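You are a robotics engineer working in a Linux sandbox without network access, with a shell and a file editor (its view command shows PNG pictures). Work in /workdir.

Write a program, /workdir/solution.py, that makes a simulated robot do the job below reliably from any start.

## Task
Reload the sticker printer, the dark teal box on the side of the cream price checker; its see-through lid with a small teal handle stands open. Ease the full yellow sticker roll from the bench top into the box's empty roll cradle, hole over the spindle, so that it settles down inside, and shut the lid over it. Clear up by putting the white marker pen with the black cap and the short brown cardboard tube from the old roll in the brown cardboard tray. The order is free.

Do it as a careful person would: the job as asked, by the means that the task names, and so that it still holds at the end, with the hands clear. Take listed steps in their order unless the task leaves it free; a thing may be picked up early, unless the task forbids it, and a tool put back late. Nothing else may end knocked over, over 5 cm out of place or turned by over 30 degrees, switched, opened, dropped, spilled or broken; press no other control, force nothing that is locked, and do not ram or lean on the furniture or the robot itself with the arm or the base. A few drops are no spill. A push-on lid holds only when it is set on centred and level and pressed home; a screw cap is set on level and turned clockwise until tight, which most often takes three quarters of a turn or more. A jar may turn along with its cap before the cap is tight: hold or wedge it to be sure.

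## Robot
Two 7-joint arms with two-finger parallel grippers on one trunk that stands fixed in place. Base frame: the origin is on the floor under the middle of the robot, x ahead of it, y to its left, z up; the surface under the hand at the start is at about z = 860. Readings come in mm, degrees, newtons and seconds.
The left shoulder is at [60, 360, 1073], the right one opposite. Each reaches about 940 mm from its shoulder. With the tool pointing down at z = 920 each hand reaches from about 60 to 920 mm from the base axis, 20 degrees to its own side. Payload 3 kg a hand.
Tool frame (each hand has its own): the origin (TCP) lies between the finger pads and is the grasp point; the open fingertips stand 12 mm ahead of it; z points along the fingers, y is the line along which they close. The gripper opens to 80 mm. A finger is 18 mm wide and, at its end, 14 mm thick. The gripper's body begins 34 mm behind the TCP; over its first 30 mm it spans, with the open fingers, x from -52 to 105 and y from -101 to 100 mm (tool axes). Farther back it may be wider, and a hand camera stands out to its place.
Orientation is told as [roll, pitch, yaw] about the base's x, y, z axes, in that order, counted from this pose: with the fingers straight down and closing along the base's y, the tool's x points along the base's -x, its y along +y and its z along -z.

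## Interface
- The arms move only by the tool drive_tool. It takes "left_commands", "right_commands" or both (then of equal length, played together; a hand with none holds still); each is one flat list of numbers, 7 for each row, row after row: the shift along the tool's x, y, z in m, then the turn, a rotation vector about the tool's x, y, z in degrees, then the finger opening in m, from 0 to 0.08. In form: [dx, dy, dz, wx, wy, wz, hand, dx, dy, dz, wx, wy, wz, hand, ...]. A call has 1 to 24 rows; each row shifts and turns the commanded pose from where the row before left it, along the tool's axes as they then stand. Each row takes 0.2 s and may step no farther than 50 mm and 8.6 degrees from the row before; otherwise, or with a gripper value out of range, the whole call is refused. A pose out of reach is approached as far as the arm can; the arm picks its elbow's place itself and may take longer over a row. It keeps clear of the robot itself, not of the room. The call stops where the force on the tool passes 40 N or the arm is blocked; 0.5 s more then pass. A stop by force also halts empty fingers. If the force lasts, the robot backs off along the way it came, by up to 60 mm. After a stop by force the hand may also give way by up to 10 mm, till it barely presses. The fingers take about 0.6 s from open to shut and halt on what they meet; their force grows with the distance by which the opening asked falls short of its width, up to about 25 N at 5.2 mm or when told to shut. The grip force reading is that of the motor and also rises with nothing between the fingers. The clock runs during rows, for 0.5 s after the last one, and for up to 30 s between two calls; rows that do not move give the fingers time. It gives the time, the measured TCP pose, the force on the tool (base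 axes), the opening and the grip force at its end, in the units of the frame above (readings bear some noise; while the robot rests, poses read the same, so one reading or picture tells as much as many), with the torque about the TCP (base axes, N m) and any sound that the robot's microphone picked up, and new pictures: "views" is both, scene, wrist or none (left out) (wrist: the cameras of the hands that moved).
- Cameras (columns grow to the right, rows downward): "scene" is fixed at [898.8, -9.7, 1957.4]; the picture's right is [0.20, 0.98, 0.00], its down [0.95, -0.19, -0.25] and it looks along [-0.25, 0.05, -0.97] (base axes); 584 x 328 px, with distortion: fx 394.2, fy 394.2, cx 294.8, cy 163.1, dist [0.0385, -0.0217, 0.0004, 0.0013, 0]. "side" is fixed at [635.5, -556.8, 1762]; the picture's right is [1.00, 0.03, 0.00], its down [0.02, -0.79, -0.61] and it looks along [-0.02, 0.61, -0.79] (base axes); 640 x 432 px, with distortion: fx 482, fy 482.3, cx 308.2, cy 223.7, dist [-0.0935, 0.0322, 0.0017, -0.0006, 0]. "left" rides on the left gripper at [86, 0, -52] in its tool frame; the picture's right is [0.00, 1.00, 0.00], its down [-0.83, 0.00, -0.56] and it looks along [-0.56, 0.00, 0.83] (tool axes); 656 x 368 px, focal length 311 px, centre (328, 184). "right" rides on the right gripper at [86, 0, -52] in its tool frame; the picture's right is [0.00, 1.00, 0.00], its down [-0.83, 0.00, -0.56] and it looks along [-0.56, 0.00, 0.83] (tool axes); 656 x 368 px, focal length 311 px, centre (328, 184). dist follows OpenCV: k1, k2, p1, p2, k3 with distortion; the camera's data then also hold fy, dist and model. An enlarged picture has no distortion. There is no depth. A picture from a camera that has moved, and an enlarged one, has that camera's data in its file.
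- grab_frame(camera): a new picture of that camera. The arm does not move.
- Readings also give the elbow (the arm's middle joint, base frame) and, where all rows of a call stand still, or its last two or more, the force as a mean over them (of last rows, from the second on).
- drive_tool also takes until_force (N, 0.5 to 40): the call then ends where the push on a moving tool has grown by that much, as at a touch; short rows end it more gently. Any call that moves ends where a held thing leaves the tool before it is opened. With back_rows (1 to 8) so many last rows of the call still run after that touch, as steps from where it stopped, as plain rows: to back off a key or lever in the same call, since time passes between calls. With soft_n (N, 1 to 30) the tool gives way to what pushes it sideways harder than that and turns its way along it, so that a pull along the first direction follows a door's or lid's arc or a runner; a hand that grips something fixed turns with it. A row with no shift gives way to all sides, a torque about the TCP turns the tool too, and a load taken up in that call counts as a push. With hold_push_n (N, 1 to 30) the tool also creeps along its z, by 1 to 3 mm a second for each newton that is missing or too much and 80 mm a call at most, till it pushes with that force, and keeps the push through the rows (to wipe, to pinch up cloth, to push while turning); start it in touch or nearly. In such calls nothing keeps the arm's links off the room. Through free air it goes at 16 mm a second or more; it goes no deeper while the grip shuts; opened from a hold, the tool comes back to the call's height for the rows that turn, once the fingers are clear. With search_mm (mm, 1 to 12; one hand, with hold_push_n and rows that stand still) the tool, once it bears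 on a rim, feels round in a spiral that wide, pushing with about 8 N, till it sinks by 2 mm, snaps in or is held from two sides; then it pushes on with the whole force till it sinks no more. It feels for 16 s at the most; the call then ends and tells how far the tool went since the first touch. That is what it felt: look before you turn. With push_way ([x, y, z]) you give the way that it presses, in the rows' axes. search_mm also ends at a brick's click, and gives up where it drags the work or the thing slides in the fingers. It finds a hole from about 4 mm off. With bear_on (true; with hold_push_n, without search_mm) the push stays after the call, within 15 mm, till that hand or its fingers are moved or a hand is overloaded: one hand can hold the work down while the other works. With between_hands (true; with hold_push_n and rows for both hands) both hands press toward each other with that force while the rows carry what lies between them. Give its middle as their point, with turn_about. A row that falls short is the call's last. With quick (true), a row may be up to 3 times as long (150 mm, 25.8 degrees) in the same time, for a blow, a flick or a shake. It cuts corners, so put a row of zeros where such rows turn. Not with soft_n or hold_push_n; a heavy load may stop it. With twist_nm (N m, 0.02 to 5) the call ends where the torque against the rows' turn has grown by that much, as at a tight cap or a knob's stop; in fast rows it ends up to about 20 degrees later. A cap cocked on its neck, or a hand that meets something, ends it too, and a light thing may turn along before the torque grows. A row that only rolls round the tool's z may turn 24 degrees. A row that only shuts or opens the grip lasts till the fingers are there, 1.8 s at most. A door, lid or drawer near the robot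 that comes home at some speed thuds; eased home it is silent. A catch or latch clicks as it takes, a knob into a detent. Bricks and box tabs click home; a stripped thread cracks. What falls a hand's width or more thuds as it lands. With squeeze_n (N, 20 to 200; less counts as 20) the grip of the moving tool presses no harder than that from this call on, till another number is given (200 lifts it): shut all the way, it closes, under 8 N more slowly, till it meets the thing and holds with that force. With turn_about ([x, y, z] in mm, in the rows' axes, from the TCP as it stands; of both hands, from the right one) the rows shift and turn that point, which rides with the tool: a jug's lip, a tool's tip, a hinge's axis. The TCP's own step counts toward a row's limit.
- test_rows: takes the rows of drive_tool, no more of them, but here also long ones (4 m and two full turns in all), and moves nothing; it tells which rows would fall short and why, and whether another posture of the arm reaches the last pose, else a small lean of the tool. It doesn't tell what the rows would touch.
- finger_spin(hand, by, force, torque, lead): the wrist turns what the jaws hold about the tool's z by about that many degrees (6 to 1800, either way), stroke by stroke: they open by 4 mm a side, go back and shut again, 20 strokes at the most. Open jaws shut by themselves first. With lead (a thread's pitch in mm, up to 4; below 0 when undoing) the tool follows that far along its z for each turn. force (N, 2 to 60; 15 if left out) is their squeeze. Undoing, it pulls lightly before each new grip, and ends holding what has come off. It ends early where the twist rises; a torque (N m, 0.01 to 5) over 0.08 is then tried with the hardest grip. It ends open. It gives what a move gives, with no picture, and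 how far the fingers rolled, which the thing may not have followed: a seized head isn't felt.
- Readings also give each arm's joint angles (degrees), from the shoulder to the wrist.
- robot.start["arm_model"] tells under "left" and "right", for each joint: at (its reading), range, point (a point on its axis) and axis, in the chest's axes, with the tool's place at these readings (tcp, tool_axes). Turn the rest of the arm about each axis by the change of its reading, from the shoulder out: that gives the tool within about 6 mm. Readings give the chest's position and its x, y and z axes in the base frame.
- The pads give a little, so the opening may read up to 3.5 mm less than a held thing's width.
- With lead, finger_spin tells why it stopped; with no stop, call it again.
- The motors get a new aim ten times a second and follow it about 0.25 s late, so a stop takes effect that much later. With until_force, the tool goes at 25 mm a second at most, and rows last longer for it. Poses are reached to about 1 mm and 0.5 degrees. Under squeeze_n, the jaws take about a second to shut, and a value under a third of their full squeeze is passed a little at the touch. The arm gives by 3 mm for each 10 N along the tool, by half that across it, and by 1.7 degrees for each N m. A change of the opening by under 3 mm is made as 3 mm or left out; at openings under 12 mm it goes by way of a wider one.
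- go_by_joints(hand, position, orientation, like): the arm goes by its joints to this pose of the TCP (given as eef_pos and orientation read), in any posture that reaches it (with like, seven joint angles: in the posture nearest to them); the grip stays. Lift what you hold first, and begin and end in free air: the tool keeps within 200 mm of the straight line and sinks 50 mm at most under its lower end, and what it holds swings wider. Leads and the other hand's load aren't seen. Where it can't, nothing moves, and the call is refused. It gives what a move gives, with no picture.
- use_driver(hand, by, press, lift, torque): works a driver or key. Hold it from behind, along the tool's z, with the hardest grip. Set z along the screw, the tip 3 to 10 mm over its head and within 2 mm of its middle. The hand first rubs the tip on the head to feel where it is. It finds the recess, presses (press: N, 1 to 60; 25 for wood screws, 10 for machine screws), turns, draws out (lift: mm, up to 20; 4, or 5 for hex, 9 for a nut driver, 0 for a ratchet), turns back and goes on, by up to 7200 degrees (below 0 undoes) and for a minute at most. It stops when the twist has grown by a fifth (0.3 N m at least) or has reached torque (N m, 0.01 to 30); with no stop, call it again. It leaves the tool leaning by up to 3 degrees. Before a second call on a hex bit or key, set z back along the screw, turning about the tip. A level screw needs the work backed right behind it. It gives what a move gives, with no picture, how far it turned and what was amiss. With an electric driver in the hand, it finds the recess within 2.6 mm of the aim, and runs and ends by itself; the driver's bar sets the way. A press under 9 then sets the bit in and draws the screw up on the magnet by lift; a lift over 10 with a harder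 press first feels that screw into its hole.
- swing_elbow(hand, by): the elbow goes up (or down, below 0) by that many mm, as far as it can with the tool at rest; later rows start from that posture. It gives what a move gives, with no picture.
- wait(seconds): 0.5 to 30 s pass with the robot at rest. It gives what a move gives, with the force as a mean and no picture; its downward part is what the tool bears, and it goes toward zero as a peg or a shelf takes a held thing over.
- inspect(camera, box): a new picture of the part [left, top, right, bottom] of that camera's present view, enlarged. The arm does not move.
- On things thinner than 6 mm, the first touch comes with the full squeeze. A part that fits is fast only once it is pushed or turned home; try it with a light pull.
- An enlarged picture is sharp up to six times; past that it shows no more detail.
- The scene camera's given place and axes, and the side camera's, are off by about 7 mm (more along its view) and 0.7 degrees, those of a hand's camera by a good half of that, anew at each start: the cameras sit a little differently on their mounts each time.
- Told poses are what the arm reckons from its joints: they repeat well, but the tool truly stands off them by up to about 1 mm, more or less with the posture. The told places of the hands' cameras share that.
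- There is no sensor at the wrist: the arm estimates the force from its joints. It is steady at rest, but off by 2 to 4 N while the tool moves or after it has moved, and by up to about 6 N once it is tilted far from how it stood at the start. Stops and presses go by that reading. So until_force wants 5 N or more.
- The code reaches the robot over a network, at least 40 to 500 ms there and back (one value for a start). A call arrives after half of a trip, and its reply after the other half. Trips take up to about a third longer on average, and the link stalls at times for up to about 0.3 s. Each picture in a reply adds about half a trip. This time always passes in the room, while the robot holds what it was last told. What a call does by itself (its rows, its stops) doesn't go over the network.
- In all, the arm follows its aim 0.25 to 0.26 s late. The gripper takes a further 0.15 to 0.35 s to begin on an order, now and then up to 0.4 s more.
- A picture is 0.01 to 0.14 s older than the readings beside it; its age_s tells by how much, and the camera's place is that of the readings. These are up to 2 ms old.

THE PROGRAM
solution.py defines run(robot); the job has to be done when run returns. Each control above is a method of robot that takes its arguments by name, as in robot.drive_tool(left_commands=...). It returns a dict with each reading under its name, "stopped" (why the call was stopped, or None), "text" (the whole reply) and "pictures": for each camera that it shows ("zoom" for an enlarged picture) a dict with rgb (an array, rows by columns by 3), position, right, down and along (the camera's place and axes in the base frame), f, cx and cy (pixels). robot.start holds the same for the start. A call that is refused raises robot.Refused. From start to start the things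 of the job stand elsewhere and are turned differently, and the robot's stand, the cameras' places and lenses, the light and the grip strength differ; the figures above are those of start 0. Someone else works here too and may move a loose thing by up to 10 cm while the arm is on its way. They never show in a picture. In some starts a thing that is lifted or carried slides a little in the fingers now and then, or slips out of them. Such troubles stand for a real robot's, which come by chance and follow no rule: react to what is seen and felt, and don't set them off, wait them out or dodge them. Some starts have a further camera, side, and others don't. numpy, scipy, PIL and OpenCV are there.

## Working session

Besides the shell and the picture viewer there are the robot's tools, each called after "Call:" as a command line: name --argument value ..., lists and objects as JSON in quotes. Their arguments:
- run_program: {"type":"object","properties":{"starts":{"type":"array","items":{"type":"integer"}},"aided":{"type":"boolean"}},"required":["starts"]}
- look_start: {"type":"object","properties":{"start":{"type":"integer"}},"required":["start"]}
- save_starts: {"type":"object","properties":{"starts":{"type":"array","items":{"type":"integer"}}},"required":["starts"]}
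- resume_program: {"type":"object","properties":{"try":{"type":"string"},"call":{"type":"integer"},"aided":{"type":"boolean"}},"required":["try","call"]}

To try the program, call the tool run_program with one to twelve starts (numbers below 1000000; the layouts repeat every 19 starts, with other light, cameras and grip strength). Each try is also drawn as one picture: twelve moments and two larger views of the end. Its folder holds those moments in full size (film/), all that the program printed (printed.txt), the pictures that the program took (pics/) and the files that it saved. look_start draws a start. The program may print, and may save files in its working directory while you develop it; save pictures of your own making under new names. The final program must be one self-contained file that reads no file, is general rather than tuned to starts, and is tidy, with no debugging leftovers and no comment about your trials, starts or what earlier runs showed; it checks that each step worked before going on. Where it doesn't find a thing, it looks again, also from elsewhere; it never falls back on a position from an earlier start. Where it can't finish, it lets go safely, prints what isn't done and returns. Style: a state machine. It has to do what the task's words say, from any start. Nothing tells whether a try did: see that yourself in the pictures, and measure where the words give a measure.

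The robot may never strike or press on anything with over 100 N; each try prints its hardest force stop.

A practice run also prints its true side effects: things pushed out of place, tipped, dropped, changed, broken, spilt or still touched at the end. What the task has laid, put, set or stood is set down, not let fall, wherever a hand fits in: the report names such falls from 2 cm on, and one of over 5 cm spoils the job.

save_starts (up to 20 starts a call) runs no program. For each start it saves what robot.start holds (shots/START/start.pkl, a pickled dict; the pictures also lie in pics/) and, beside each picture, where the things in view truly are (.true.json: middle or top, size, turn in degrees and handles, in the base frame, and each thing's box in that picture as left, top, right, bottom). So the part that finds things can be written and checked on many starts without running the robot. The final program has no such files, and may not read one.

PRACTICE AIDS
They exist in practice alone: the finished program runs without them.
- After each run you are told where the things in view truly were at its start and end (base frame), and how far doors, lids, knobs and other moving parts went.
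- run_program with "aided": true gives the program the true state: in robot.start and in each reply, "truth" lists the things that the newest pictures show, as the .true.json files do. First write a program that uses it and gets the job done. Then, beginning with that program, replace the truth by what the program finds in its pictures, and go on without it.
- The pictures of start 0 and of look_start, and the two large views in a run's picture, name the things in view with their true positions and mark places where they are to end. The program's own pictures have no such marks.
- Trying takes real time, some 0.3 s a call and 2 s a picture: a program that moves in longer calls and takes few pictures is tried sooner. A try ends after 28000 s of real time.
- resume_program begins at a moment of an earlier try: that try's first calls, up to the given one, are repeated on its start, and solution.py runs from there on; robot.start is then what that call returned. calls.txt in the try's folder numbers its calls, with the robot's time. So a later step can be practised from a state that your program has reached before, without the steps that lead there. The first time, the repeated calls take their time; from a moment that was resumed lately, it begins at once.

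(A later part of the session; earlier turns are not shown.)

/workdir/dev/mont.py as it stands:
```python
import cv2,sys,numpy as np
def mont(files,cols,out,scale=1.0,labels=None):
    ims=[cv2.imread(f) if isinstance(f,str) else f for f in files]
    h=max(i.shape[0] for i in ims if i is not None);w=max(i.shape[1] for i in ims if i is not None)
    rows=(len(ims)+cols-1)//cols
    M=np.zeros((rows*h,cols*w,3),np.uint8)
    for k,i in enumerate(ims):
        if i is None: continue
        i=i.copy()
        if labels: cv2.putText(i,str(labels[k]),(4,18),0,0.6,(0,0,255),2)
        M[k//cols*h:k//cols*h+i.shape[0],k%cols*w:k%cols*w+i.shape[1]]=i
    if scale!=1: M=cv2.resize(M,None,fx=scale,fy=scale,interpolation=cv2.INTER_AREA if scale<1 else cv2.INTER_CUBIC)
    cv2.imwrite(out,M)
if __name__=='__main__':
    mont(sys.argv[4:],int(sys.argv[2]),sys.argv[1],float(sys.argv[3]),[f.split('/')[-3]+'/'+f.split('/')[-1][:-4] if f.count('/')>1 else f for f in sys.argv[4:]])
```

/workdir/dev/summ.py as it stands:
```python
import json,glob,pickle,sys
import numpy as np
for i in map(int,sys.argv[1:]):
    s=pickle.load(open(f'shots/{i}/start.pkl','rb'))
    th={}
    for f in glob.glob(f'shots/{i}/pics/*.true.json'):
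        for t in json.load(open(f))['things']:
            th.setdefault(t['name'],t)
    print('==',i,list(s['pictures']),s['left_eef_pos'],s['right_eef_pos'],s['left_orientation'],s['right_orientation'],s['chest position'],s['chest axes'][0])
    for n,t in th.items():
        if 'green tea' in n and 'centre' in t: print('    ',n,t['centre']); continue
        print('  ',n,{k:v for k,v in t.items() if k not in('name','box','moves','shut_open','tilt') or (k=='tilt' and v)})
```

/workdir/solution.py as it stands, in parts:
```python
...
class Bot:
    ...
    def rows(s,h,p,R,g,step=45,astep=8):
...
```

View /workdir/dev/m1.png

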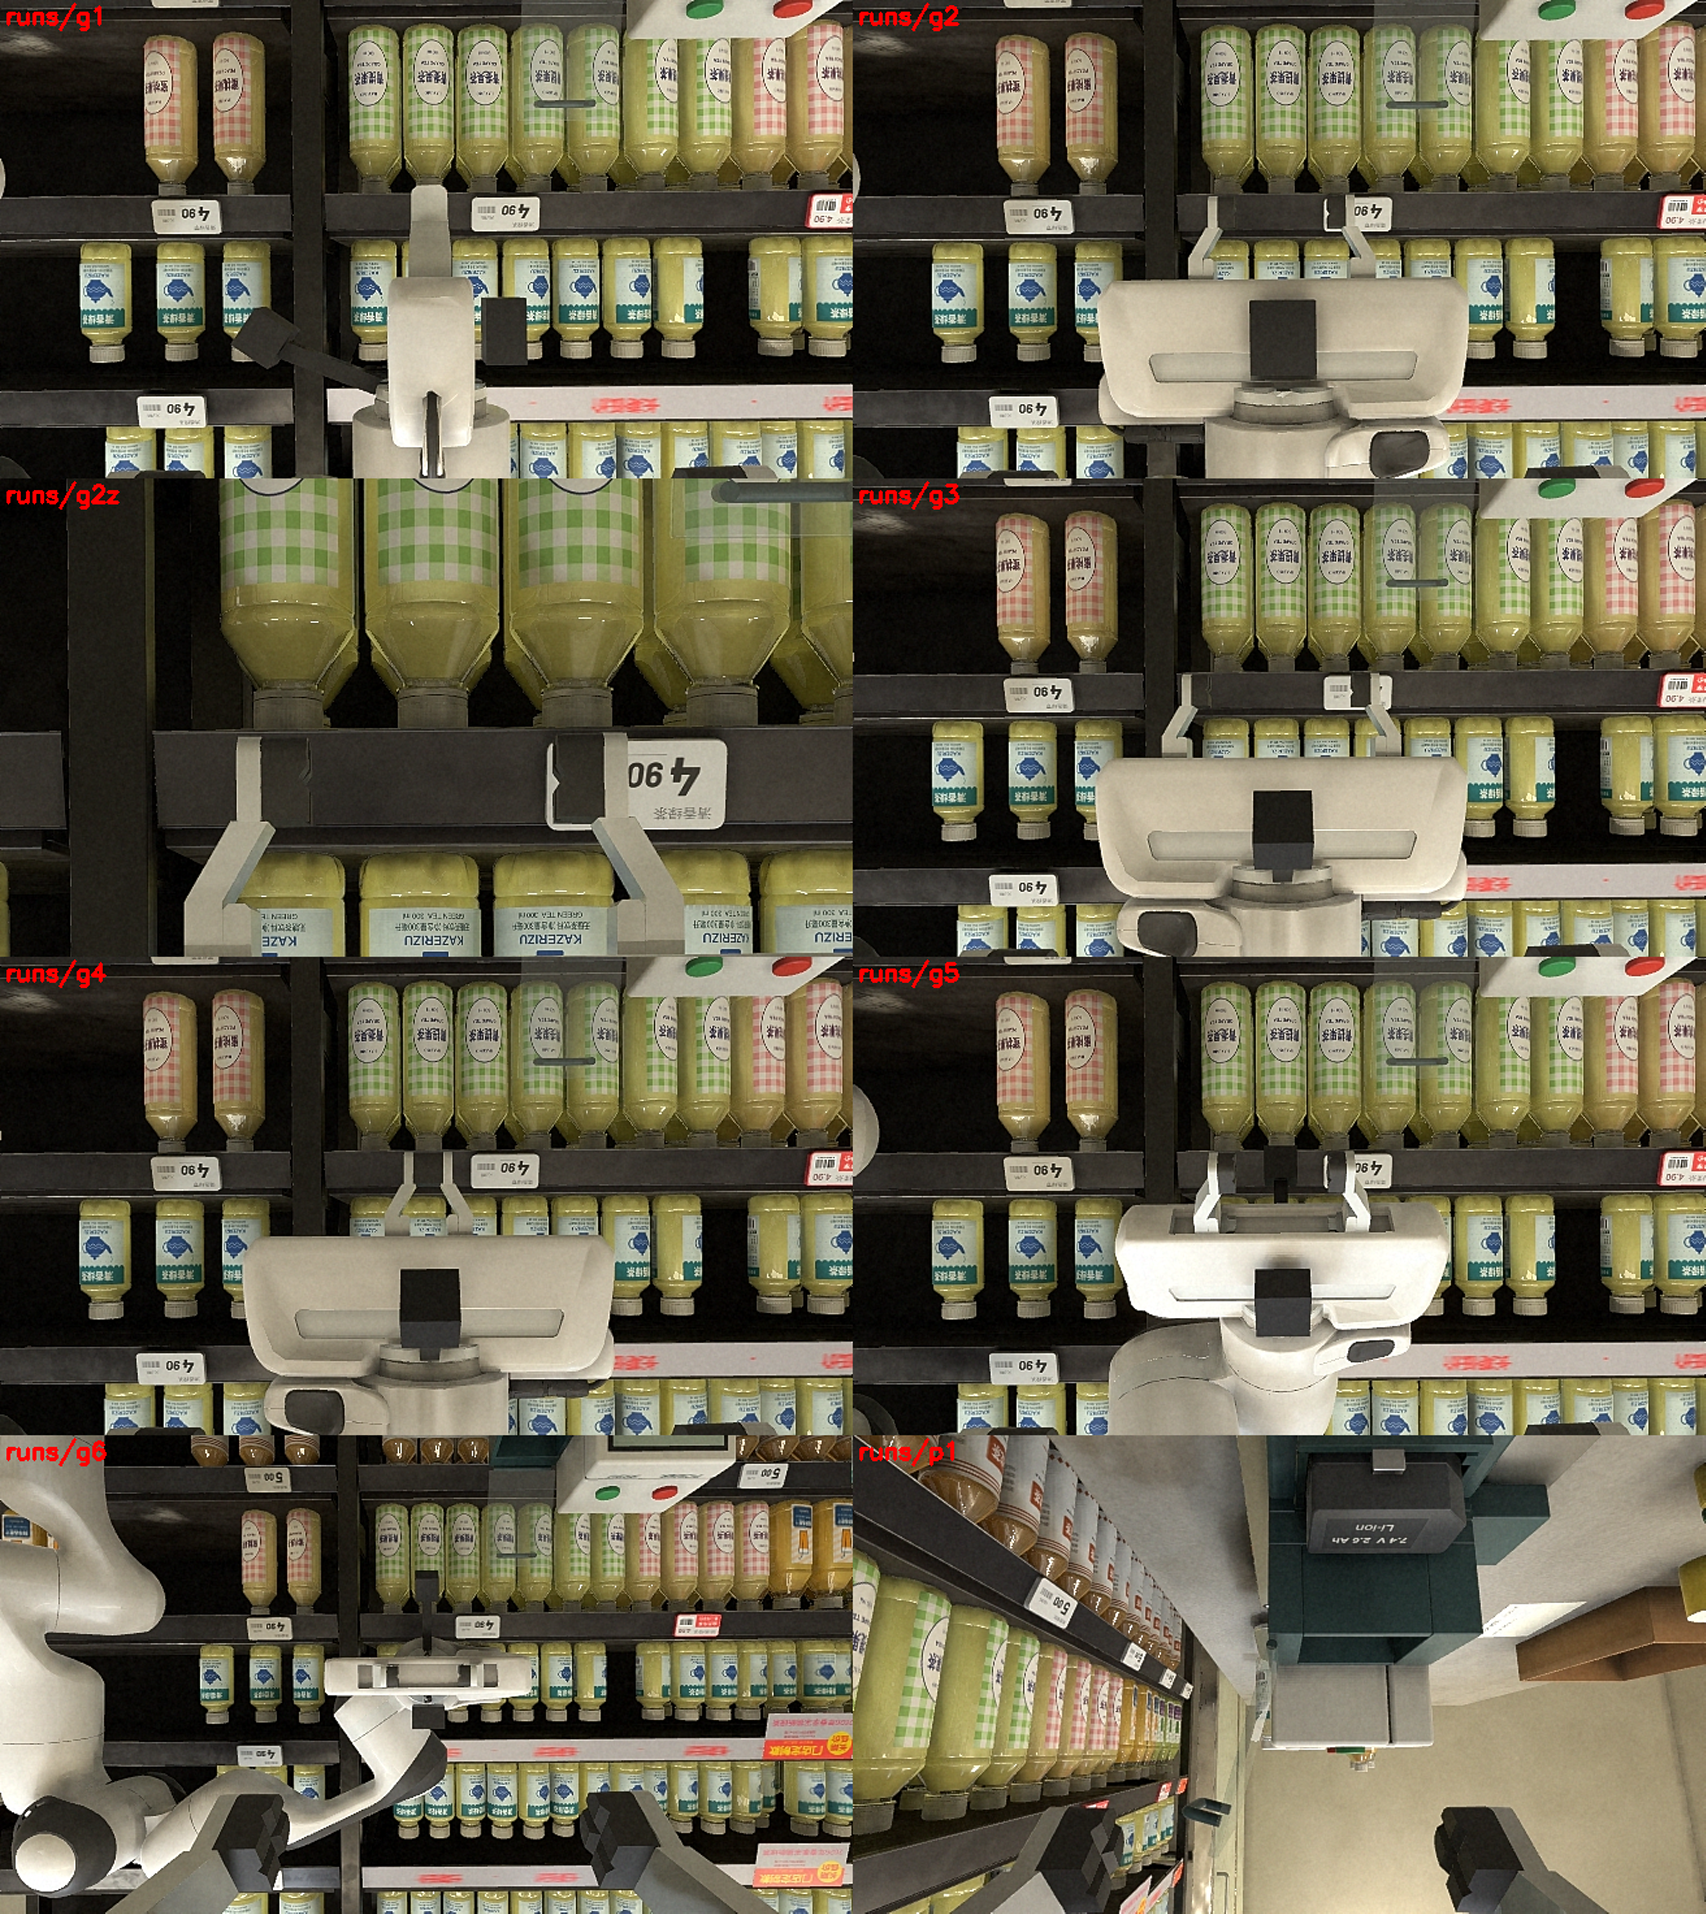

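```bash
cd /workdir; cat > dev/geo.py <<'E'
import numpy as np,pickle,cv2
def load(f): return pickle.load(open(f,'rb'))
def ray(p,u,v):
    d=p['along']+p['right']*(u-p['cx'])/p['f']+p['down']*(v-p['cy'])/p['f']; return d/np.linalg.norm(d)
def plane(p,u,v,ax,val):
    d=ray(p,u,v); t=(val-p['position'][ax])/d[ax]; return p['position']+t*d
def proj(p,X):
    d=np.asarray(X,float)-p['position']; z=d@p['along']
    return np.stack([p['cx']+p['f']*(d@p['right'])/z,p['cy']+p['f']*(d@p['down'])/z],-1)
def tri(obs):
    A=np.zeros((3,3));b=np.zeros(3)
    for p,u,v in obs:
        d=ray(p,u,v);M=np.eye(3)-np.outer(d,d);A+=M;b+=M@p['position']
    X=np.linalg.solve(A,b)
    return np.round(X,1),[np.round(proj(p,X)-[u,v],1) for p,u,v in obs]
E
cat > dev/t1.py <<'E'
from geo import *
d='../runs/003_start0/'
g1=load(d+'g1.pkl');g2=load(d+'g2.pkl');g2z=load(d+'g2z.pkl')
s=1.3
def T1(u,v,y=-170):
    X=plane(g1,u/s,v/s,1,y); return np.round([-(X[0]-559.0),-(X[2]-1150.1)],1)
print('x,z profile')
for n,u,v,y in[('tipL',411,186,-130),('tipR',447,186,-130),('rootL',408,277,-120),('rootR',452,277,-120),('bodyL',389,285,-75),('bodyR',473,285,-75),('bodyback',430,446,-75),('box1',483,297,-155),('box2',527,297,-155),('box3',527,364,-155),('cam1',262,308,-157),('cam2',232,345,-157),('cam3',270,368,-157),('cam4',298,332,-157),('stalk',378,390,-165),('l7a',354,420,-170),('l7b',510,420,-170)]:
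    print(n,T1(u,v,y))
def T2(p,u,v,y=-170):
    X=plane(p,u/s,v/s,1,y); return np.round([(X[0]-559.8),-(X[2]-1149.3)],1)
print('y,z profile')
for n,u,v,y in[('bodyL',1099-853,290,-160),('bodyR',1467-853,290,-160),('face',1283-853,280,-160),('boxL',1251-853,300,-118),('boxR',1316-853,300,-118)]:
    print(n,T2(g2,u,v,y))
for n,u,v,y in[('tip out',237,737,-161),('tip in',309,737,-161),('knee',235,822,-161),('knee2',184,900,-160),('root',184,950,-160),('tip out',628,733,-161),('tip in',554,733,-161),('pad end',554,822,-161),('knee2',685,900,-160)]:
    print(n,T2(g2z,u,v-478,y))
d='../runs/002_start0/'
a1,a1z,a2,a3,a4,a5=[load(d+n+'.pkl') for n in 'a1 a1z a2 a3 a4 a5'.split()]
def o(p,u,v,c,r): return (p,(u-c*918.4)/1.4,(v-r*515.2)/1.4)
print('spindle',tri([o(a1z,1376,249,1,0),o(a3,1379,791,1,1),o(a2,457,522,0,1)]))
print('bay -x+y',tri([o(a1z,1515,143,1,0),o(a3,1320,765,1,1),o(a5,1449,1388,1,2),o(a4,395,1356,0,2)]))
print('bay +x+y',tri([o(a1z,1496,389,1,0),o(a3,1445,765,1,1),o(a4,526,1356,0,2)]))
print('bay -x-y',tri([o(a1z,1234,140,1,0),o(a3,1327,852,1,1),o(a5,1308,1388,1,2)]))
print('box -x+y',tri([o(a1z,1627,125,1,0),o(a3,1307,721,1,1),o(a5,1508,1384,1,2),o(a4,380,1338,0,2)]))
print('box +x+y',tri([o(a1z,1589,403,1,0),o(a3,1451,721,1,1),o(a4,542,1338,0,2),o(a2,596,617,0,1)]))
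print('green',tri([o(a1,473,339,0,0),o(a2,475,750,0,1),o(a3,1528,880,1,1)]))
print('red',tri([o(a1,471,410,0,0),o(a2,473,860,0,1),o(a3,1654,880,1,1)]))
print('chk -x-y',tri([o(a1,355,284,0,0),o(a2,312,664,0,1),o(a3,1451,947,1,1),o(a5,1289,1519,1,2)]))
print('chk -x+y',tri([o(a1,580,284,0,0),o(a2,624,668,0,1),o(a3,1464,782,1,1),o(a5,1479,1519,1,2)]))
print('chk +x-y',tri([o(a1,376,436,0,0),o(a2,355,897,0,1),o(a3,1670,945,1,1)]))
print('spindle dia',plane(a1z,*o(a1z,1343,249,1,0)[1:],2,941),plane(a1z,*o(a1z,1410,249,1,0)[1:],2,941))
l1=load(d+'l1.pkl')
for n,u,v in[('hole',915,207),('hole',966,211),('roll',886,200),('roll',996,215),('core',1283,88),('core',1344,90),('corein',1287,88),('corein',1339,90)]:
    print(n,plane(l1,(u-787.2)/1.2,v/1.2,2,904))
E
cd dev; python3 t1.py
```

```text
x,z profile
tipL [6.9 9.3]
tipR [-10.6   9.3]
rootL [  8.  -34.9]
rootR [-12.6 -35. ]
bodyL [ 14.1 -38.6]
bodyR [-19.2 -38.6]
bodyback [  -2.2 -102.5]
box1 [-30.2 -45.1]
box2 [-53.3 -45.1]
box3 [-53.3 -80.3]
cam1 [ 86.6 -50.9]
cam2 [102.5 -70.5]
cam3 [ 82.4 -82.7]
cam4 [ 67.5 -63.6]
stalk [ 25.8 -95.7]
l7a [  39.5 -113.1]
l7b [ -46.4 -113.1]
y,z profile
bodyL [-96.8 -42.2]
bodyR [ 99.9 -42.1]
face [  1.6 -36.8]
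boxL [-13.4 -46.4]
boxR [ 16.9 -46.4]
tip out [-38.3   7.8]
tip in [-23.8   7.8]
knee [-38.7  -9.3]
knee2 [-48.8 -25. ]
root [-48.8 -35. ]
tip out [40.2  8.6]
tip in [25.4  8.6]
pad end [25.4 -9.3]
knee2 [ 51.6 -25. ]
spindle (array([ 669. , -224.9,  936.1]), [array([0. , 1.1]), array([ 0.9, -0.1]), array([-0.2, -2.3])])
bay -x+y (array([ 635.6, -192.3,  956.7]), [array([-0.2,  0.6]), array([-1.1, -0. ]), array([-0.2,  0.6]), array([ 0.7, -0.7])])
bay +x+y (array([ 701.9, -192. ,  956.9]), [array([-0.4,  2.7]), array([-2.1, -0.1]), array([ 0.9, -0.3])])
bay -x-y (array([ 635.4, -257. ,  956.4]), [array([3.2, 2.1]), array([-0.6, -0.2]), array([-1.8, -0. ])])
box -x+y (array([ 631.6, -166.5,  955.9]), [array([-0.1, -0. ]), array([-0.1,  0.3]), array([0.1, 0.8]), array([-0. , -0.9])])
box +x+y (array([ 704.6, -165.3,  957.3]), [array([ 1.7, -1. ]), array([ 0.6, -0.3]), array([-0.2,  0.6]), array([-1.3,  0.1])])
green (array([ 736.9, -217.8, 1014.7]), [array([-0.3, -0.2]), array([ 0.5, -0.4]), array([0.5, 0.3])])
red (array([ 794.4, -217.8, 1014.1]), [array([-0.1,  0.3]), array([0. , 0.3]), array([-0.6, -0.4])])
chk -x-y (array([ 706.1, -272.9, 1011.1]), [array([0., 1.]), array([0. , 0.5]), array([-1. , -0.9]), array([-0.3,  0.1])])
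chk -x+y (array([ 705.3, -168.3, 1010.1]), [array([-0.3, -0.9]), array([ 1. , -4.9]), array([5.2, 4. ]), array([ 2., -1.])])
chk +x-y (array([ 827.1, -276.2, 1008.2]), [array([ 0.7, -0.6]), array([-0.9,  1.3]), array([-0.6, -0.3])])
spindle dia [ 666.78111263 -233.74373225  941.        ] [ 666.8047458  -215.77258407  941.        ]
hole [742.6724958   83.41390267 904.        ]
hole [745.16860182 107.76645313 904.        ]
roll [738.44614115  70.60103535 904.        ]
roll [747.64595722 121.90347343 904.        ]
core [678.39508175 268.26108925 904.        ]
core [679.48340806 295.41613376 904.        ]
corein [678.40140286 270.0432646  904.        ]
corein [679.47549845 293.18513427 904.        ]
```

```bash
cd /workdir
cat > dev/lib1.py <<'E'
import numpy as np, cv2, pickle
from scipy.spatial.transform import Rotation as Rot
R0=np.diag([-1.,1.,-1.])
def rpy2R(o): return Rot.from_euler('xyz',o,degrees=True).as_matrix()@R0
def ats(a,t,s): return Rot.from_euler('ZYZ',[a,-t,s],degrees=True).as_matrix()@R0
class Bot:
    def __init__(s,robot,init=None):
        s.r=robot; s.last=robot.start
        s.q={h:np.array(list(s.last[h+'_eef_pos'])+[0,0,0],float) for h in('left','right')}
        for h in (init or {}): s.q[h][3:]=init[h]
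        s.g={h:min(80,s.last[h+'_finger_gap']) for h in('left','right')}
    def go(s,h,p=None,o=None,g=None,step=45,astep=8,extra=0,**kw):
        q0=s.q[h].copy(); q0[:3]=s.last[h+'_eef_pos']
        q1=s.q[h].copy()
        if p is not None: q1[:3]=p
        if o is not None: q1[3:]=o
        if g is not None: s.g[h]=g
        d=q1-q0
        n=int(max(1,np.ceil(np.linalg.norm(d[:3])/step),np.ceil(np.hypot(abs(d[3])+abs(d[5]),d[4])/astep)))
        P,R=q0[:3],rpy2R(s.last[h+'_orientation']); rows=[]
        for i in range(1,n+1):
            q=q0+d*i/n; Rn=ats(*q[3:])
            rows.append(list(R.T@(q[:3]-P)/1000)+list(Rot.from_matrix(R.T@Rn).as_rotvec(degrees=True))+[s.g[h]/1000]); P,R=q[:3],Rn
        rows+=[[0]*6+[s.g[h]/1000]]*extra
        for k in range(0,len(rows),24):
            s.last=s.r.drive_tool(**{h+'_commands':[float(x) for r in rows[k:k+24] for x in r]},**kw)
            if s.last['stopped']: break
        s.q[h]=q1
        if s.last['stopped']: s.q[h][:3]=s.last[h+'_eef_pos']
        s.show(h,q1)
        return s.last
    def grip(s,h,g,**kw):
        s.g[h]=g
        s.last=s.r.drive_tool(**{h+'_commands':[0,0,0,0,0,0,g/1000]},**kw); s.show(h,s.q[h])
    def show(s,h,q1):
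        L=s.last
        e=np.linalg.norm(Rot.from_matrix(rpy2R(L[h+'_orientation']).T@ats(*q1[3:])).as_rotvec(degrees=True))
        extra={k:v for k,v in L.items() if not k.startswith(('left','right','chest')) and k not in('text','truth','pictures','time_s') and v}
        print(h[0],np.round(q1).astype(int).tolist(),'err',np.round(L[h+'_eef_pos']-q1[:3],1).tolist(),round(e,1),'F',L[h+'_contact_force'],'gap',L[h+'_finger_gap'],L[h+'_gripper_force'],'J',np.round(L[h+'_joint angles']).astype(int).tolist(),'t',L['time_s'],extra or '')
    def snap(s,cam,name,box=None):
        r=s.r.grab_frame(camera=cam) if box is None else s.r.inspect(camera=cam,box=box)
        pic=list(r['pictures'].values())[0]
        pickle.dump(pic,open(name+'.pkl','wb'))
        cv2.imwrite(name+'.png',pic['rgb'][...,::-1])
        s.truth=r.get('truth')
        if s.truth:
            T=s.truth['things'] if isinstance(s.truth,dict) else s.truth
            print('   ',name,[(t['name'],t.get('centre'),t.get('tilt',t.get('now'))) for t in T if t['name'] in('sticker roll','sticker roll lid')])
        return r
E
cat dev/lib1.py > solution.py; cat >> solution.py <<'E'
def run(robot):
    b=Bot(robot)
    b.go('left',[400,450,1250])
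    b.go('right',[560,-120,1150],[20,0,90])
    b.go('right',[600,0,1100],[33,45,180])
    b.go('right',[741,93,1000],[33,45,180])
    b.snap('right','b1')
    b.go('right',[741,93,906],step=20)
    b.go('right',[741,93,906])
    b.snap('right','b2')
    b.grip('right',0)
    b.snap('right','b3')
    b.go('right',[741,93,960],step=20)
    b.go('right',[667.5,-80,1020],[-33,45,180])
    b.snap('right','b4')
    b.go('right',[667.5,-224.3,1020],[-33,45,180],step=20)
    b.go('right',[667.5,-224.3,1020])
    b.snap('right','b5')
    b.go('right',[667.5,-224.3,990],step=10,until_force=8)
    b.snap('right','b6')
    b.go('right',[667.5,-224.3,965],step=2,until_force=7)
    b.snap('right','b7')
    b.snap('side','b7s',[240,250,450,420])
    b.grip('right',60)
    b.snap('right','b8')
    b.go('right',[667.5,-224.3,1020],step=20)
    b.snap('right','b9')
E
```

```text
(no output)
```

Call:
run_program --starts '[0]' --aided true

```text
start 0: the program ran to its end; ended at 32 s after 25 calls; force stops 0; side effects: none; picture: runs/004_start0/film.png
truly, at the start (base frame, mm): sticker roll middle [741.0, 93.0, 882.0], turned 124.0 degrees; sticker roll bay top [667.0, -224.0, 905.0], turned 180.0 degrees; sticker roll lid middle [667.0, -288.0, 1013.0], turned to 105.0 degrees (shut 0.0, open 105.0); marker pen middle [874.0, 314.0, 869.0], turned -33.0 degrees; cardboard delivery tray middle [900.0, 150.0, 887.0], turned 180.0 degrees; empty roll core middle [677.0, 281.0, 882.0], turned -95.0 degrees; print button middle [737.0, -217.0, 1011.0], slid to -0.0 (shut 0.0, open 3.0); power button middle [793.0, -217.0, 1011.0], slid to -0.0 (shut 0.0, open 3.0); battery pack middle [604.0, -220.0, 897.0], turned 180.0 degrees; green tea price tag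 middle [650.0, -542.0, 1105.0], turned 180.0 degrees; green tea bottle middle [491.0, -606.0, 1203.0], turned -166.0 degrees; green tea bottle middle [555.0, -612.0, 1203.0], turned 165.0 degrees; green tea bottle middle [619.0, -609.0, 1203.0], turned -172.0 degrees; green tea bottle middle [683.0, -606.0, 1203.0], turned 148.0 degrees; green tea bottle middle [747.0, -612.0, 1203.0], turned 170.0 degrees; green tea price tag middle [280.0, -542.0, 1105.0], turned 180.0 degrees
truly, at the end (base frame, mm): sticker roll middle [668.0, -225.0, 927.0], turned 58.0 degrees; sticker roll bay top [667.0, -224.0, 905.0], turned 180.0 degrees; sticker roll lid middle [667.0, -288.0, 1013.0], turned to 105.0 degrees (shut 0.0, open 105.0); marker pen middle [874.0, 314.0, 869.0], turned -33.0 degrees; cardboard delivery tray middle [900.0, 150.0, 887.0], turned 180.0 degrees; empty roll core middle [677.0, 281.0, 882.0], turned -95.0 degrees; print button middle [737.0, -217.0, 1011.0], slid to -0.0 (shut 0.0, open 3.0); power button middle [793.0, -217.0, 1011.0], slid to -0.0 (shut 0.0, open 3.0); battery pack middle [604.0, -220.0, 897.0], turned 180.0 degrees; sponge middle [610.0, 10.0, 876.0]; kitchen scale tare button middle [895.0, -104.0, 879.0], slid to -0.0 (shut 0.0, open 2.0); kitchen scale middle [950.0, -190.0, 869.0], turned 180.0 degrees; green tea price tag middle [650.0, -542.0, 1105.0], turned 180.0 degrees; delivery card middle [900.0, 20.0, 860.0], turned -174.0 degrees; grape tea bottle middle [698.0, -598.0, 971.0], turned 160.0 degrees; grape tea bottle middle [630.0, -600.0, 971.0], turned 180.0 degrees
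truly, parts that move: sticker roll lid turns from 0 (shut) to 105 (open) degrees: 105 at the start, 105 to 105 on the way, 105 at the end; print button slides from 0 (shut) to 3 (open) mm: -0 at the start, -0 to -0 on the way, -0 at the end; power button slides from 0 (shut) to 3 (open) mm: -0 at the start, -0 to -0 on the way, -0 at the end; kitchen scale tare button slides from 0 (shut) to 2 (open) mm: -0 at the start, -0 to -0 on the way, -0 at the end; spares drawer slides from 0 (shut) to 330 (open) mm: 0 at the start, 0 to 0 on the way, 0 at the end
r roll', [741.0, 93.0, 882.0], 0), ('sticker roll lid', [667.0, -288.0, 1013.0], 105.0)]
r [741, 93, 906, 33, 45, 180] err [0.3, 0.5, -0.8] 0.5 F [1.3, -1.2, 0.0] gap 51.5 24.6 J [32, 49, 0, 89, -17, -2, -165] t 15.8 
    b3 [('sticker roll', [741.0, 93.0, 882.0], 0), ('sticker roll lid', [667.0, -288.0, 1013.0], 105.0)]
r [741, 93, 960, 33, 45, 180] err [0.2, -0.7, -0.5] 0.2 F [0.7, 0.1, -0.9] gap 51.5 25.0 J [29, 43, 4, 90, -18, 2, -165] t 17.3 
r [668, -80, 1020, -33, 45, 180] err [-0.9, -0.1, 0.6] 0.2 F [1.5, -0.9, -0.3] gap 51.5 25.7 J [93, 40, -70, 114, -9, 31, -105] t 19.8 
    b4 [('sticker roll', [667.0, -80.0, 998.0], 1), ('sticker roll lid', [667.0, -288.0, 1013.0], 105.0)]
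r [668, -224, 1020, -33, 45, 180] err [-0.5, 0.3, -0.6] 0.2 F [0.0, -1.9, -0.5] gap 51.5 24.9 J [92, 33, -79, 129, -14, 16, -111] t 22.2 
r [668, -224, 1020, -33, 45, 180] err [0.7, -0.3, 0.0] 0.4 F [0.9, -3.0, 1.3] gap 51.5 24.8 J [91, 33, -78, 128, -14, 17, -112] t 23.1 
    b5 [('sticker roll', [668.0, -225.0, 997.0], 0), ('sticker roll lid', [667.0, -288.0, 1013.0], 105.0)]
r [668, -224, 990, -33, 45, 180] err [-0.7, -0.1, 0.5] 0.2 F [0.6, -1.8, -1.2] gap 51.5 24.4 J [88, 36, -75, 130, -13, 13, -109] t 25.2 
    b6 [('sticker roll', [667.0, -225.0, 967.0], 1), ('sticker roll lid', [667.0, -288.0, 1013.0], 105.0)]
r [668, -224, 970, -33, 45, 180] err [0.0, 0.0, 0.0] 0.2 F [0.7, -2.5, 0.7] gap 51.5 25.6 J [85, 38, -72, 130, -13, 11, -108] t 28.7 {'stopped': "stopped in row 13 (right hand): the force on the tool changed by as much as was asked; the commanded pose now lies on the row's line, as far along as the tool got", 'stopped in row 13 (right hand)': "the force on the tool changed by as much as was asked; the commanded pose now lies on the row's line, as far along as the tool got"}
    b7 [('sticker roll', [668.0, -225.0, 947.0], 0), ('sticker roll lid', [667.0, -288.0, 1013.0], 105.0)]
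    b7s [('sticker roll', [668.0, -225.0, 947.0], 0), ('sticker roll lid', [667.0, -288.0, 1013.0], 105.0)]
r [668, -224, 970, -33, 45, 180] err [-0.1, 0.3, -0.1] 0.3 F [0.3, -1.8, 0.6] gap 60.5 0.1 J [85, 37, -72, 130, -13, 10, -108] t 30.5 
    b8 [('sticker roll', [668.0, -225.0, 927.0], 0), ('sticker roll lid', [667.0, -288.0, 1013.0], 105.0)]
r [668, -224, 1020, -33, 45, 180] err [-0.3, -0.3, -0.6] 0.2 F [0.5, -1.4, -1.2] gap 60.5 0.0 J [91, 33, -78, 129, -16, 16, -110] t 31.9 
    b9 [('sticker roll', [668.0, -225.0, 927.0], 0), ('sticker roll lid', [667.0, -288.0, 1013.0], 105.0)]
```

```bash
cd /workdir; d=runs/004_start0; python3 dev/mont.py dev/m1.png 3 0.95 $d/b1.png $d/b2.png $d/b3.png $d/b4.png $d/b5.png $d/b6.png $d/b7.png $d/b7s.png $d/b9.png; head -8 $d/printed.txt | cut -c1-170
```

```text
l [400, 450, 1250, 0, 0, 0] err [-0.6, -0.3, -0.6] 0.3 F [1.4, -0.5, -0.3] gap 79.9 0.2 J [-2, -37, -9, 127, -5, 90, -9] t 1.8 
r [560, -120, 1150, 20, 0, 90] err [0.1, 0.9, 0.7] 0.4 F [-0.7, -0.9, -1.4] gap 79.9 0.1 J [17, -1, 9, 108, 0, 73, -85] t 5.3 
r [600, 0, 1100, 33, 45, 180] err [0.4, -1.3, -0.7] 0.4 F [0.5, 0.4, -0.1] gap 79.9 0.1 J [22, 4, 10, 129, -10, 2, -171] t 9.2 
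r [741, 93, 1000, 33, 45, 180] err [0.1, 0.7, -0.4] 0.5 F [0.1, -0.2, 0.3] gap 79.9 0.0 J [28, 39, 5, 91, -14, 6, -169] t 11.0 
    b1 [('sticker roll', [741.0, 93.0, 882.0], 0), ('sticker roll lid', [667.0, -288.0, 1013.0], 105.0)]
r [741, 93, 906, 33, 45, 180] err [0.0, -0.1, 0.9] 0.4 F [0.4, 1.7, -0.5] gap 79.9 0.1 J [32, 49, 0, 89, -16, -3, -164] t 12.9 
r [741, 93, 906, 33, 45, 180] err [0.0, -0.2, -0.7] 0.4 F [0.1, 0.0, 0.5] gap 79.9 0.1 J [31, 49, 0, 89, -17, -2, -165] t 13.8 
    b2 [('sticker roll', [741.0, 93.0, 882.0], 0), ('sticker roll lid', [667.0, -288.0, 1013.0], 105.0)]
```

View /workdir/dev/m1.png

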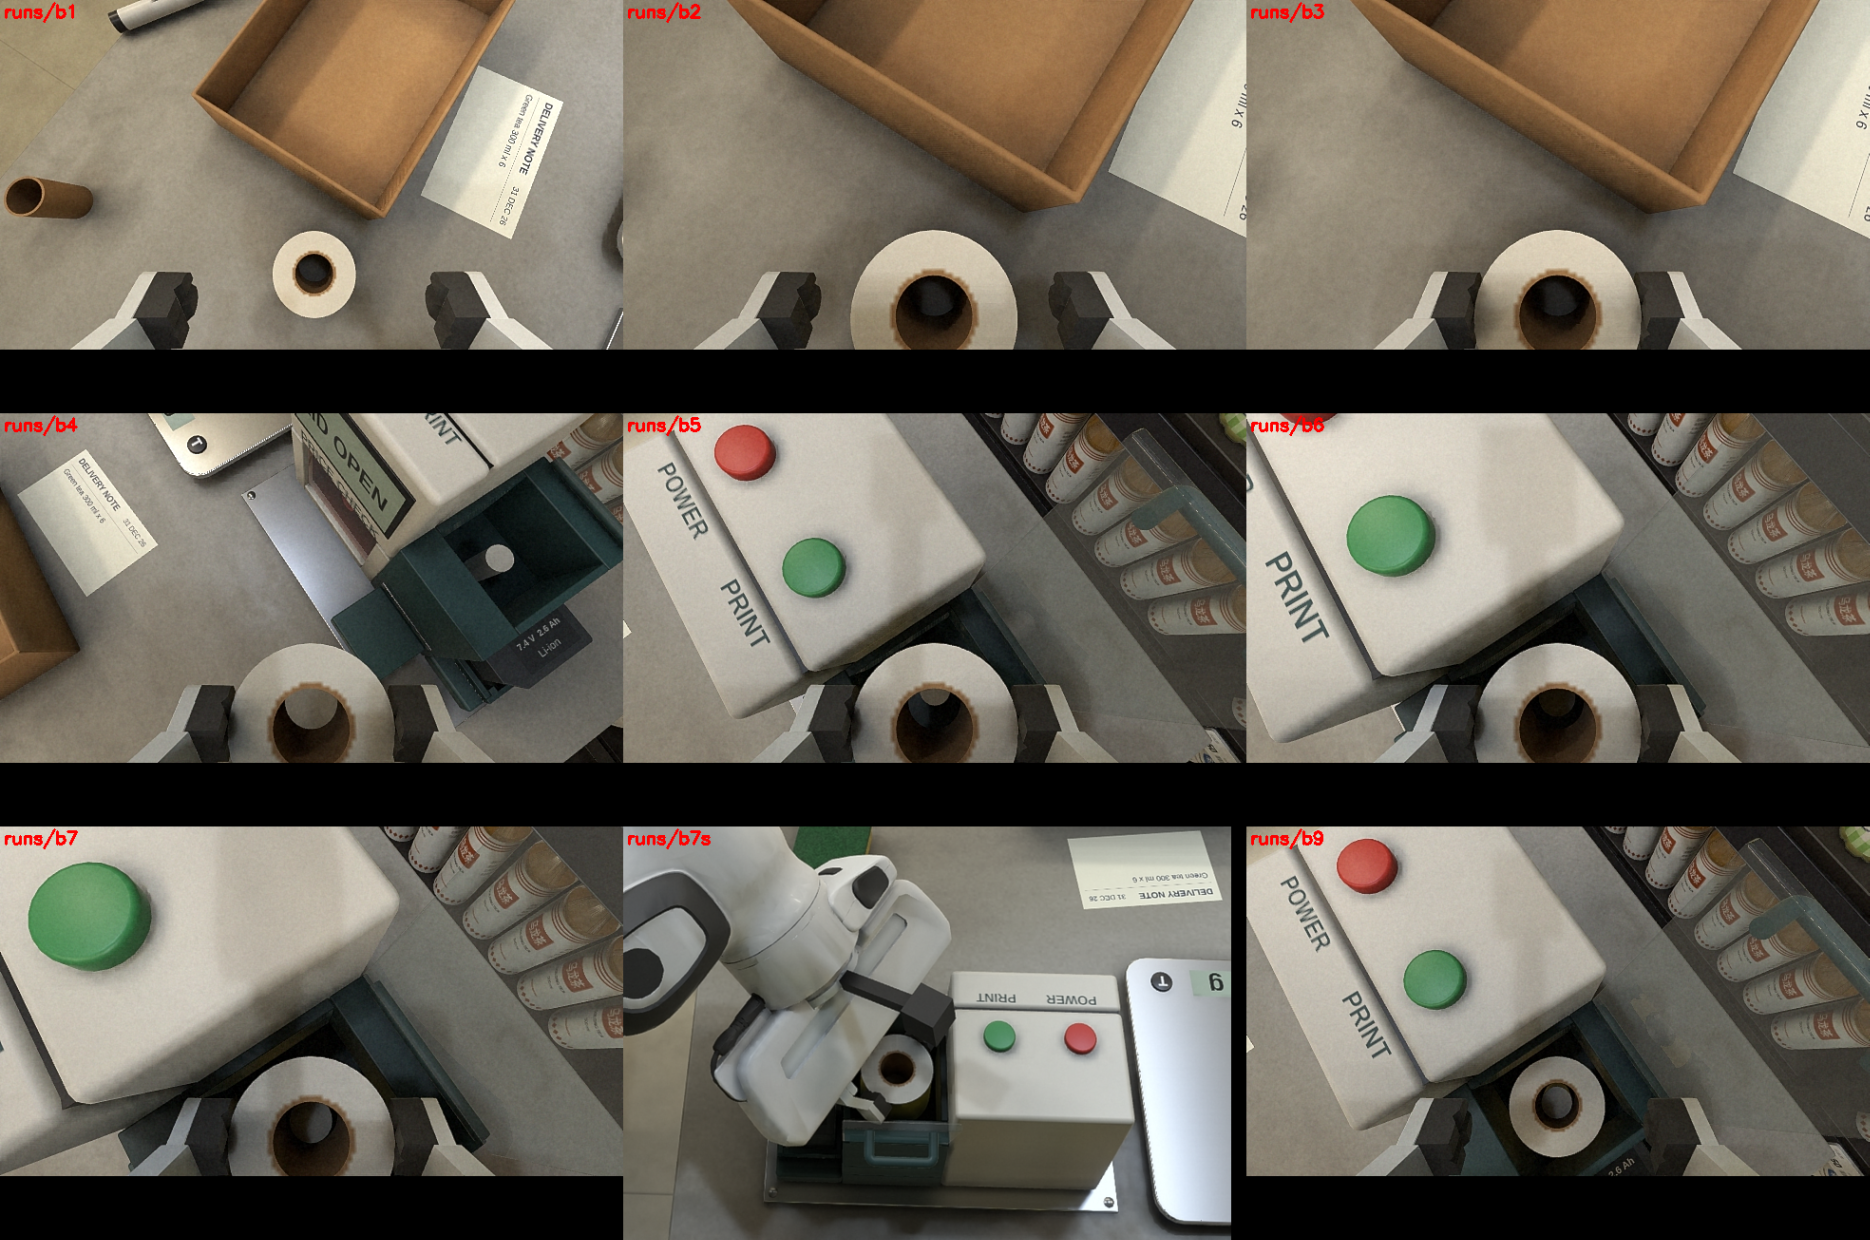

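```bash
cd /workdir; cat dev/lib1.py > solution.py; cat >> solution.py <<'E'
def run(robot):
    b=Bot(robot,{'right':[-33,45,180]})
    b.go('right',[600,-180,1130],[-20,30,180])
    b.go('right',[620,-250,1150],[0,0,0],g=0)
    b.go('right',[665,-350,1120])
    b.snap('right','c0')
    b.go('right',[665,-350,1044],step=20)
    b.snap('right','c1')
    def bar(phi): 
        a=np.radians(phi+12.4); return np.array([665,-273+95.7*np.cos(a),959+95.7*np.sin(a)])
    for phi in (105,95,85,70,55,42):
        b.go('right',bar(phi)+[0,-17,0],step=5,until_force=30)
        b.snap('right','c_%d'%phi)
    b.go('right',bar(42)+[0,-25,30],step=10)
    b.snap('right','c2')
    for phi in (42,30,15,5):
        b.go('right',bar(phi)+[0,0,12.5],step=5,until_force=30)
        b.snap('right','c_b%d'%phi)
    b.go('right',bar(0)+[0,0,2],step=1,until_force=28)
    print(b.last['text'])
    b.snap('right','c3')
    b.go('right',[665,-200,1080])
    b.snap('right','c4')
    b.go('right',[740,-80,1020],[-90,30,0])
    b.snap('right','c5')
E
```

```text
(no output)
```

Call:
resume_program --try "004_start0" --call 25 --aided true

```text
start 0: the program ran to its end; ended at 73 s after 35 calls; force stops 0; side effects: none; picture: runs/005_start0/film.png
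truly, at the start (base frame, mm): sticker roll middle [741.0, 93.0, 882.0], turned 124.0 degrees; sticker roll bay top [667.0, -224.0, 905.0], turned 180.0 degrees; sticker roll lid middle [667.0, -288.0, 1013.0], turned to 105.0 degrees (shut 0.0, open 105.0); marker pen middle [874.0, 314.0, 869.0], turned -33.0 degrees; cardboard delivery tray middle [900.0, 150.0, 887.0], turned 180.0 degrees; empty roll core middle [677.0, 281.0, 882.0], turned -95.0 degrees; print button middle [737.0, -217.0, 1011.0], slid to -0.0 (shut 0.0, open 3.0); power button middle [793.0, -217.0, 1011.0], slid to -0.0 (shut 0.0, open 3.0); battery pack middle [604.0, -220.0, 897.0], turned 180.0 degrees; green tea price tag middle [650.0, -542.0, 1105.0], turned 180.0 degrees; green tea bottle middle [491.0, -606.0, 1203.0], turned -166.0 degrees; green tea bottle middle [555.0, -612.0, 1203.0], turned 165.0 degrees; green tea bottle middle [619.0, -609.0, 1203.0], turned -172.0 degrees; green tea bottle middle [683.0, -606.0, 1203.0], turned 148.0 degrees; green tea bottle middle [747.0, -612.0, 1203.0], turned 170.0 degrees; green tea price tag middle [280.0, -542.0, 1105.0], turned 180.0 degrees
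truly, at the end (base frame, mm): sticker roll middle [668.0, -225.0, 927.0], turned 58.0 degrees; sticker roll bay top [667.0, -224.0, 905.0], turned 180.0 degrees; sticker roll lid middle [667.0, -217.0, 959.0], turned to -0.0 degrees (shut 0.0, open 105.0); marker pen middle [874.0, 314.0, 869.0], turned -33.0 degrees; cardboard delivery tray middle [900.0, 150.0, 887.0], turned 180.0 degrees; empty roll core middle [677.0, 281.0, 882.0], turned -95.0 degrees; print button middle [737.0, -217.0, 1011.0], slid to -0.0 (shut 0.0, open 3.0); power button middle [793.0, -217.0, 1011.0], slid to -0.0 (shut 0.0, open 3.0); kitchen scale tare button middle [895.0, -104.0, 879.0], slid to -0.0 (shut 0.0, open 2.0); sponge middle [610.0, 10.0, 876.0]; battery pack middle [604.0, -220.0, 897.0], turned 180.0 degrees; delivery card middle [900.0, 20.0, 860.0], turned -174.0 degrees; kitchen scale middle [950.0, -190.0, 869.0], turned 180.0 degrees; paper tasting cup middle [1090.0, -80.0, 893.0], turned 180.0 degrees; bottle cap middle [1085.0, -280.0, 1002.0], turned 150.0 degrees; empty tea bottle middle [1085.0, -280.0, 933.0], turned 150.0 degrees
truly, parts that move: sticker roll lid turns from 0 (shut) to 105 (open) degrees: 105 at the start, -0 to 105 on the way, -0 at the end; print button slides from 0 (shut) to 3 (open) mm: -0 at the start, -0 to -0 on the way, -0 at the end; power button slides from 0 (shut) to 3 (open) mm: -0 at the start, -0 to -0 on the way, -0 at the end; kitchen scale tare button slides from 0 (shut) to 2 (open) mm: -0 at the start, -0 to -0 on the way, -0 at the end; spares drawer slides from 0 (shut) to 330 (open) mm: 0 at the start, 0 to 0 on the way, 0 at the end
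 lid', [667.0, -233.0, 998.0], 43.3)]
r [665, -217, 1049, 0, 0, 0] err [-0.5, -0.2, -0.2] 0.6 F [-0.2, 0.0, -0.7] gap 0.0 18.2 J [74, 33, -72, 102, 33, 69, -8] t 58.1 
    c_b42 [('sticker roll', [668.0, -225.0, 927.0], 0), ('sticker roll lid', [667.0, -231.0, 996.0], 40.3)]
r [665, -202, 1036, 0, 0, 0] err [0.4, -0.4, -0.0] 0.2 F [-0.3, -1.1, -0.7] gap 0.0 17.8 J [73, 34, -70, 102, 34, 69, -7] t 60.0 
    c_b30 [('sticker roll', [668.0, -225.0, 927.0], 0), ('sticker roll lid', [667.0, -224.0, 986.0], 28.8)]
r [665, -188, 1016, 0, 0, 0] err [-0.8, -0.5, 0.2] 0.1 F [-0.8, -0.9, 0.5] gap 0.0 17.9 J [73, 36, -68, 103, 36, 67, -7] t 62.1 
    c_b15 [('sticker roll', [668.0, -225.0, 927.0], 0), ('sticker roll lid', [667.0, -219.0, 973.0], 14.3)]
r [665, -182, 1000, 0, 0, 0] err [1.0, 0.2, -0.8] 0.1 F [0.3, -1.7, -1.3] gap 0.0 18.0 J [72, 37, -67, 103, 38, 66, -7] t 63.8 
    c_b5 [('sticker roll', [668.0, -225.0, 927.0], 0), ('sticker roll lid', [667.0, -217.0, 962.0], 2.6)]
r [665, -180, 982, 0, 0, 0] err [0.3, -1.0, 11.6] 0.7 F [0.4, 0.0, 21.3] gap 0.0 18.8 J [72, 37, -66, 104, 38, 64, -7] t 68.3 {'heard': 'click'}
time_s: 68.3
left_eef_pos: [399.3, 449.8, 1249.8]
left_orientation: [0.0, 0.0, -0.1]
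left_contact_force: [0.4, -3.9, -1.2]
left_ft_torque: [0.4, -0.08, -0.01]
left_finger_gap: 79.9
left_gripper_force: 0.0
left_joint angles: [-1.6, -37.0, -9.1, 126.6, -5.4, 90.0, -9.0]
left_elbow: [-65.0, 369.1, 1373.9]
right_eef_pos: [665.3, -180.5, 993.2]
right_orientation: [0.2, -0.7, -0.1]
right_contact_force: [0.4, 0.0, 21.3]
right_ft_torque: [0.03, 0.06, 0.0]
right_finger_gap: 0.0
right_gripper_force: 18.8
right_joint angles: [72.4, 37.2, -66.2, 103.9, 38.1, 64.0, -7.0]
right_elbow: [197.9, -175.0, 1305.0]
right joints allow a turn about the tool's z of: [140.0, -220.0]
chest position: [-0.5, 0.2, 1072.8]
chest axes: [[1.0, 0.0, 0.0005], [0.0, 1.0, -0.0001], [-0.0005, 0.0001, 1.0]]
heard: click
    c3 [('sticker roll', [668.0, -225.0, 927.0], 0), ('sticker roll lid', [667.0, -217.0, 959.0], -0.0)]
r [665, -200, 1080, 0, 0, 0] err [-1.1, 0.8, -11.4] 0.6 F [-0.2, 0.5, 0.2] gap 0.0 18.4 J [74, 33, -72, 99, 32, 73, -6] t 69.7 
    c4 [('sticker roll', [668.0, -225.0, 927.0], 0), ('sticker roll lid', [667.0, -217.0, 959.0], -0.0)]
r [740, -80, 1020, -90, 30, 0] err [0.2, -0.2, -0.1] 0.7 F [-0.5, -2.4, -1.5] gap 0.0 18.3 J [54, 72, -73, 41, 36, 101, 101] t 73.0 
    c5 [('sticker roll', [668.0, -225.0, 927.0], 0), ('sticker roll lid', [667.0, -217.0, 959.0], -0.0)]
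```

```bash
cd /workdir; d=runs/005_start0; python3 dev/mont.py dev/m1.png 3 0.9 $d/c0.png $d/c1.png $d/c_70.png $d/c3.png $d/c4.png $d/c5.png; head -20 $d/printed.txt | sed "s/('sticker roll', [^)]*), //" | cut -c1-150
```

```text
r [600, -180, 1130, -20, 30, 180] err [0.4, 0.0, -0.2] 0.5 F [0.1, -1.2, -0.3] gap 60.5 0.1 J [139, 18, -120, 128, -4, 38, -137] t 33.6 
r [620, -250, 1150, 0, 0, 0] err [-0.3, -0.7, 0.5] 0.5 F [-1.3, -1.2, 0.4] gap 0.0 18.2 J [91, 25, -92, 104, 25, 78, -6] t 40.1 
r [665, -350, 1120, 0, 0, 0] err [0.1, 2.1, -0.1] 0.2 F [-1.7, -0.7, -0.8] gap 0.0 18.2 J [67, 27, -78, 99, 28, 77, -17] t 41.3 
    c0 [('sticker roll lid', [667.0, -288.0, 1013.0], 105.0)]
r [665, -350, 1044, 0, 0, 0] err [1.0, -1.8, -0.1] 0.4 F [-1.3, -1.6, -1.3] gap 0.0 17.9 J [65, 31, -74, 107, 32, 67, -20] t 43.0 
    c1 [('sticker roll lid', [667.0, -288.0, 1013.0], 105.0)]
r [665, -334, 1044, 0, 0, 0] err [0.1, 0.4, -0.1] 0.1 F [-0.2, -0.1, -2.3] gap 0.0 18.6 J [66, 31, -74, 106, 32, 68, -18] t 44.6 
    c_105 [('sticker roll lid', [667.0, -288.0, 1013.0], 105.0)]
r [665, -319, 1050, 0, 0, 0] err [0.2, -0.2, -0.1] 0.1 F [-1.0, -0.6, -1.3] gap 0.0 17.6 J [67, 30, -74, 106, 32, 68, -17] t 46.4 
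    c_95 [('sticker roll lid', [667.0, -280.0, 1015.0], 96.8)]
r [665, -302, 1054, 0, 0, 0] err [-0.1, -0.2, -0.5] 0.6 F [-1.6, -1.9, -1.6] gap 0.0 18.8 J [69, 30, -74, 106, 31, 68, -15] t 48.0 
    c_85 [('sticker roll lid', [667.0, -270.0, 1015.0], 86.5)]
r [665, -277, 1054, 0, 0, 0] err [0.1, -0.3, 0.4] 0.1 F [-0.2, -1.8, 0.3] gap 0.0 18.9 J [70, 31, -74, 104, 32, 70, -13] t 50.1 
    c_70 [('sticker roll lid', [667.0, -256.0, 1012.0], 71.4)]
r [665, -253, 1047, 0, 0, 0] err [-0.3, 0.7, 0.0] 0.1 F [-1.0, -1.6, -1.1] gap 0.0 18.5 J [72, 32, -72, 104, 33, 69, -11] t 52.2 
    c_55 [('sticker roll lid', [667.0, -242.0, 1006.0], 55.7)]
r [665, -234, 1037, 0, 0, 0] err [0.4, -0.3, -0.4] 0.1 F [-1.2, -1.0, -1.6] gap 0.0 18.4 J [72, 33, -71, 104, 34, 68, -10] t 54.1 
    c_42 [('sticker roll lid', [667.0, -233.0, 998.0], 43.3)]
r [665, -242, 1067, 0, 0, 0] err [-0.3, 0.2, 0.5] 0.2 F [-0.5, -0.4, -1.4] gap 0.0 18.5 J [73, 31, -74, 102, 32, 71, -10] t 55.8 
    c2 [('sticker roll lid', [667.0, -233.0, 998.0], 43.3)]
```

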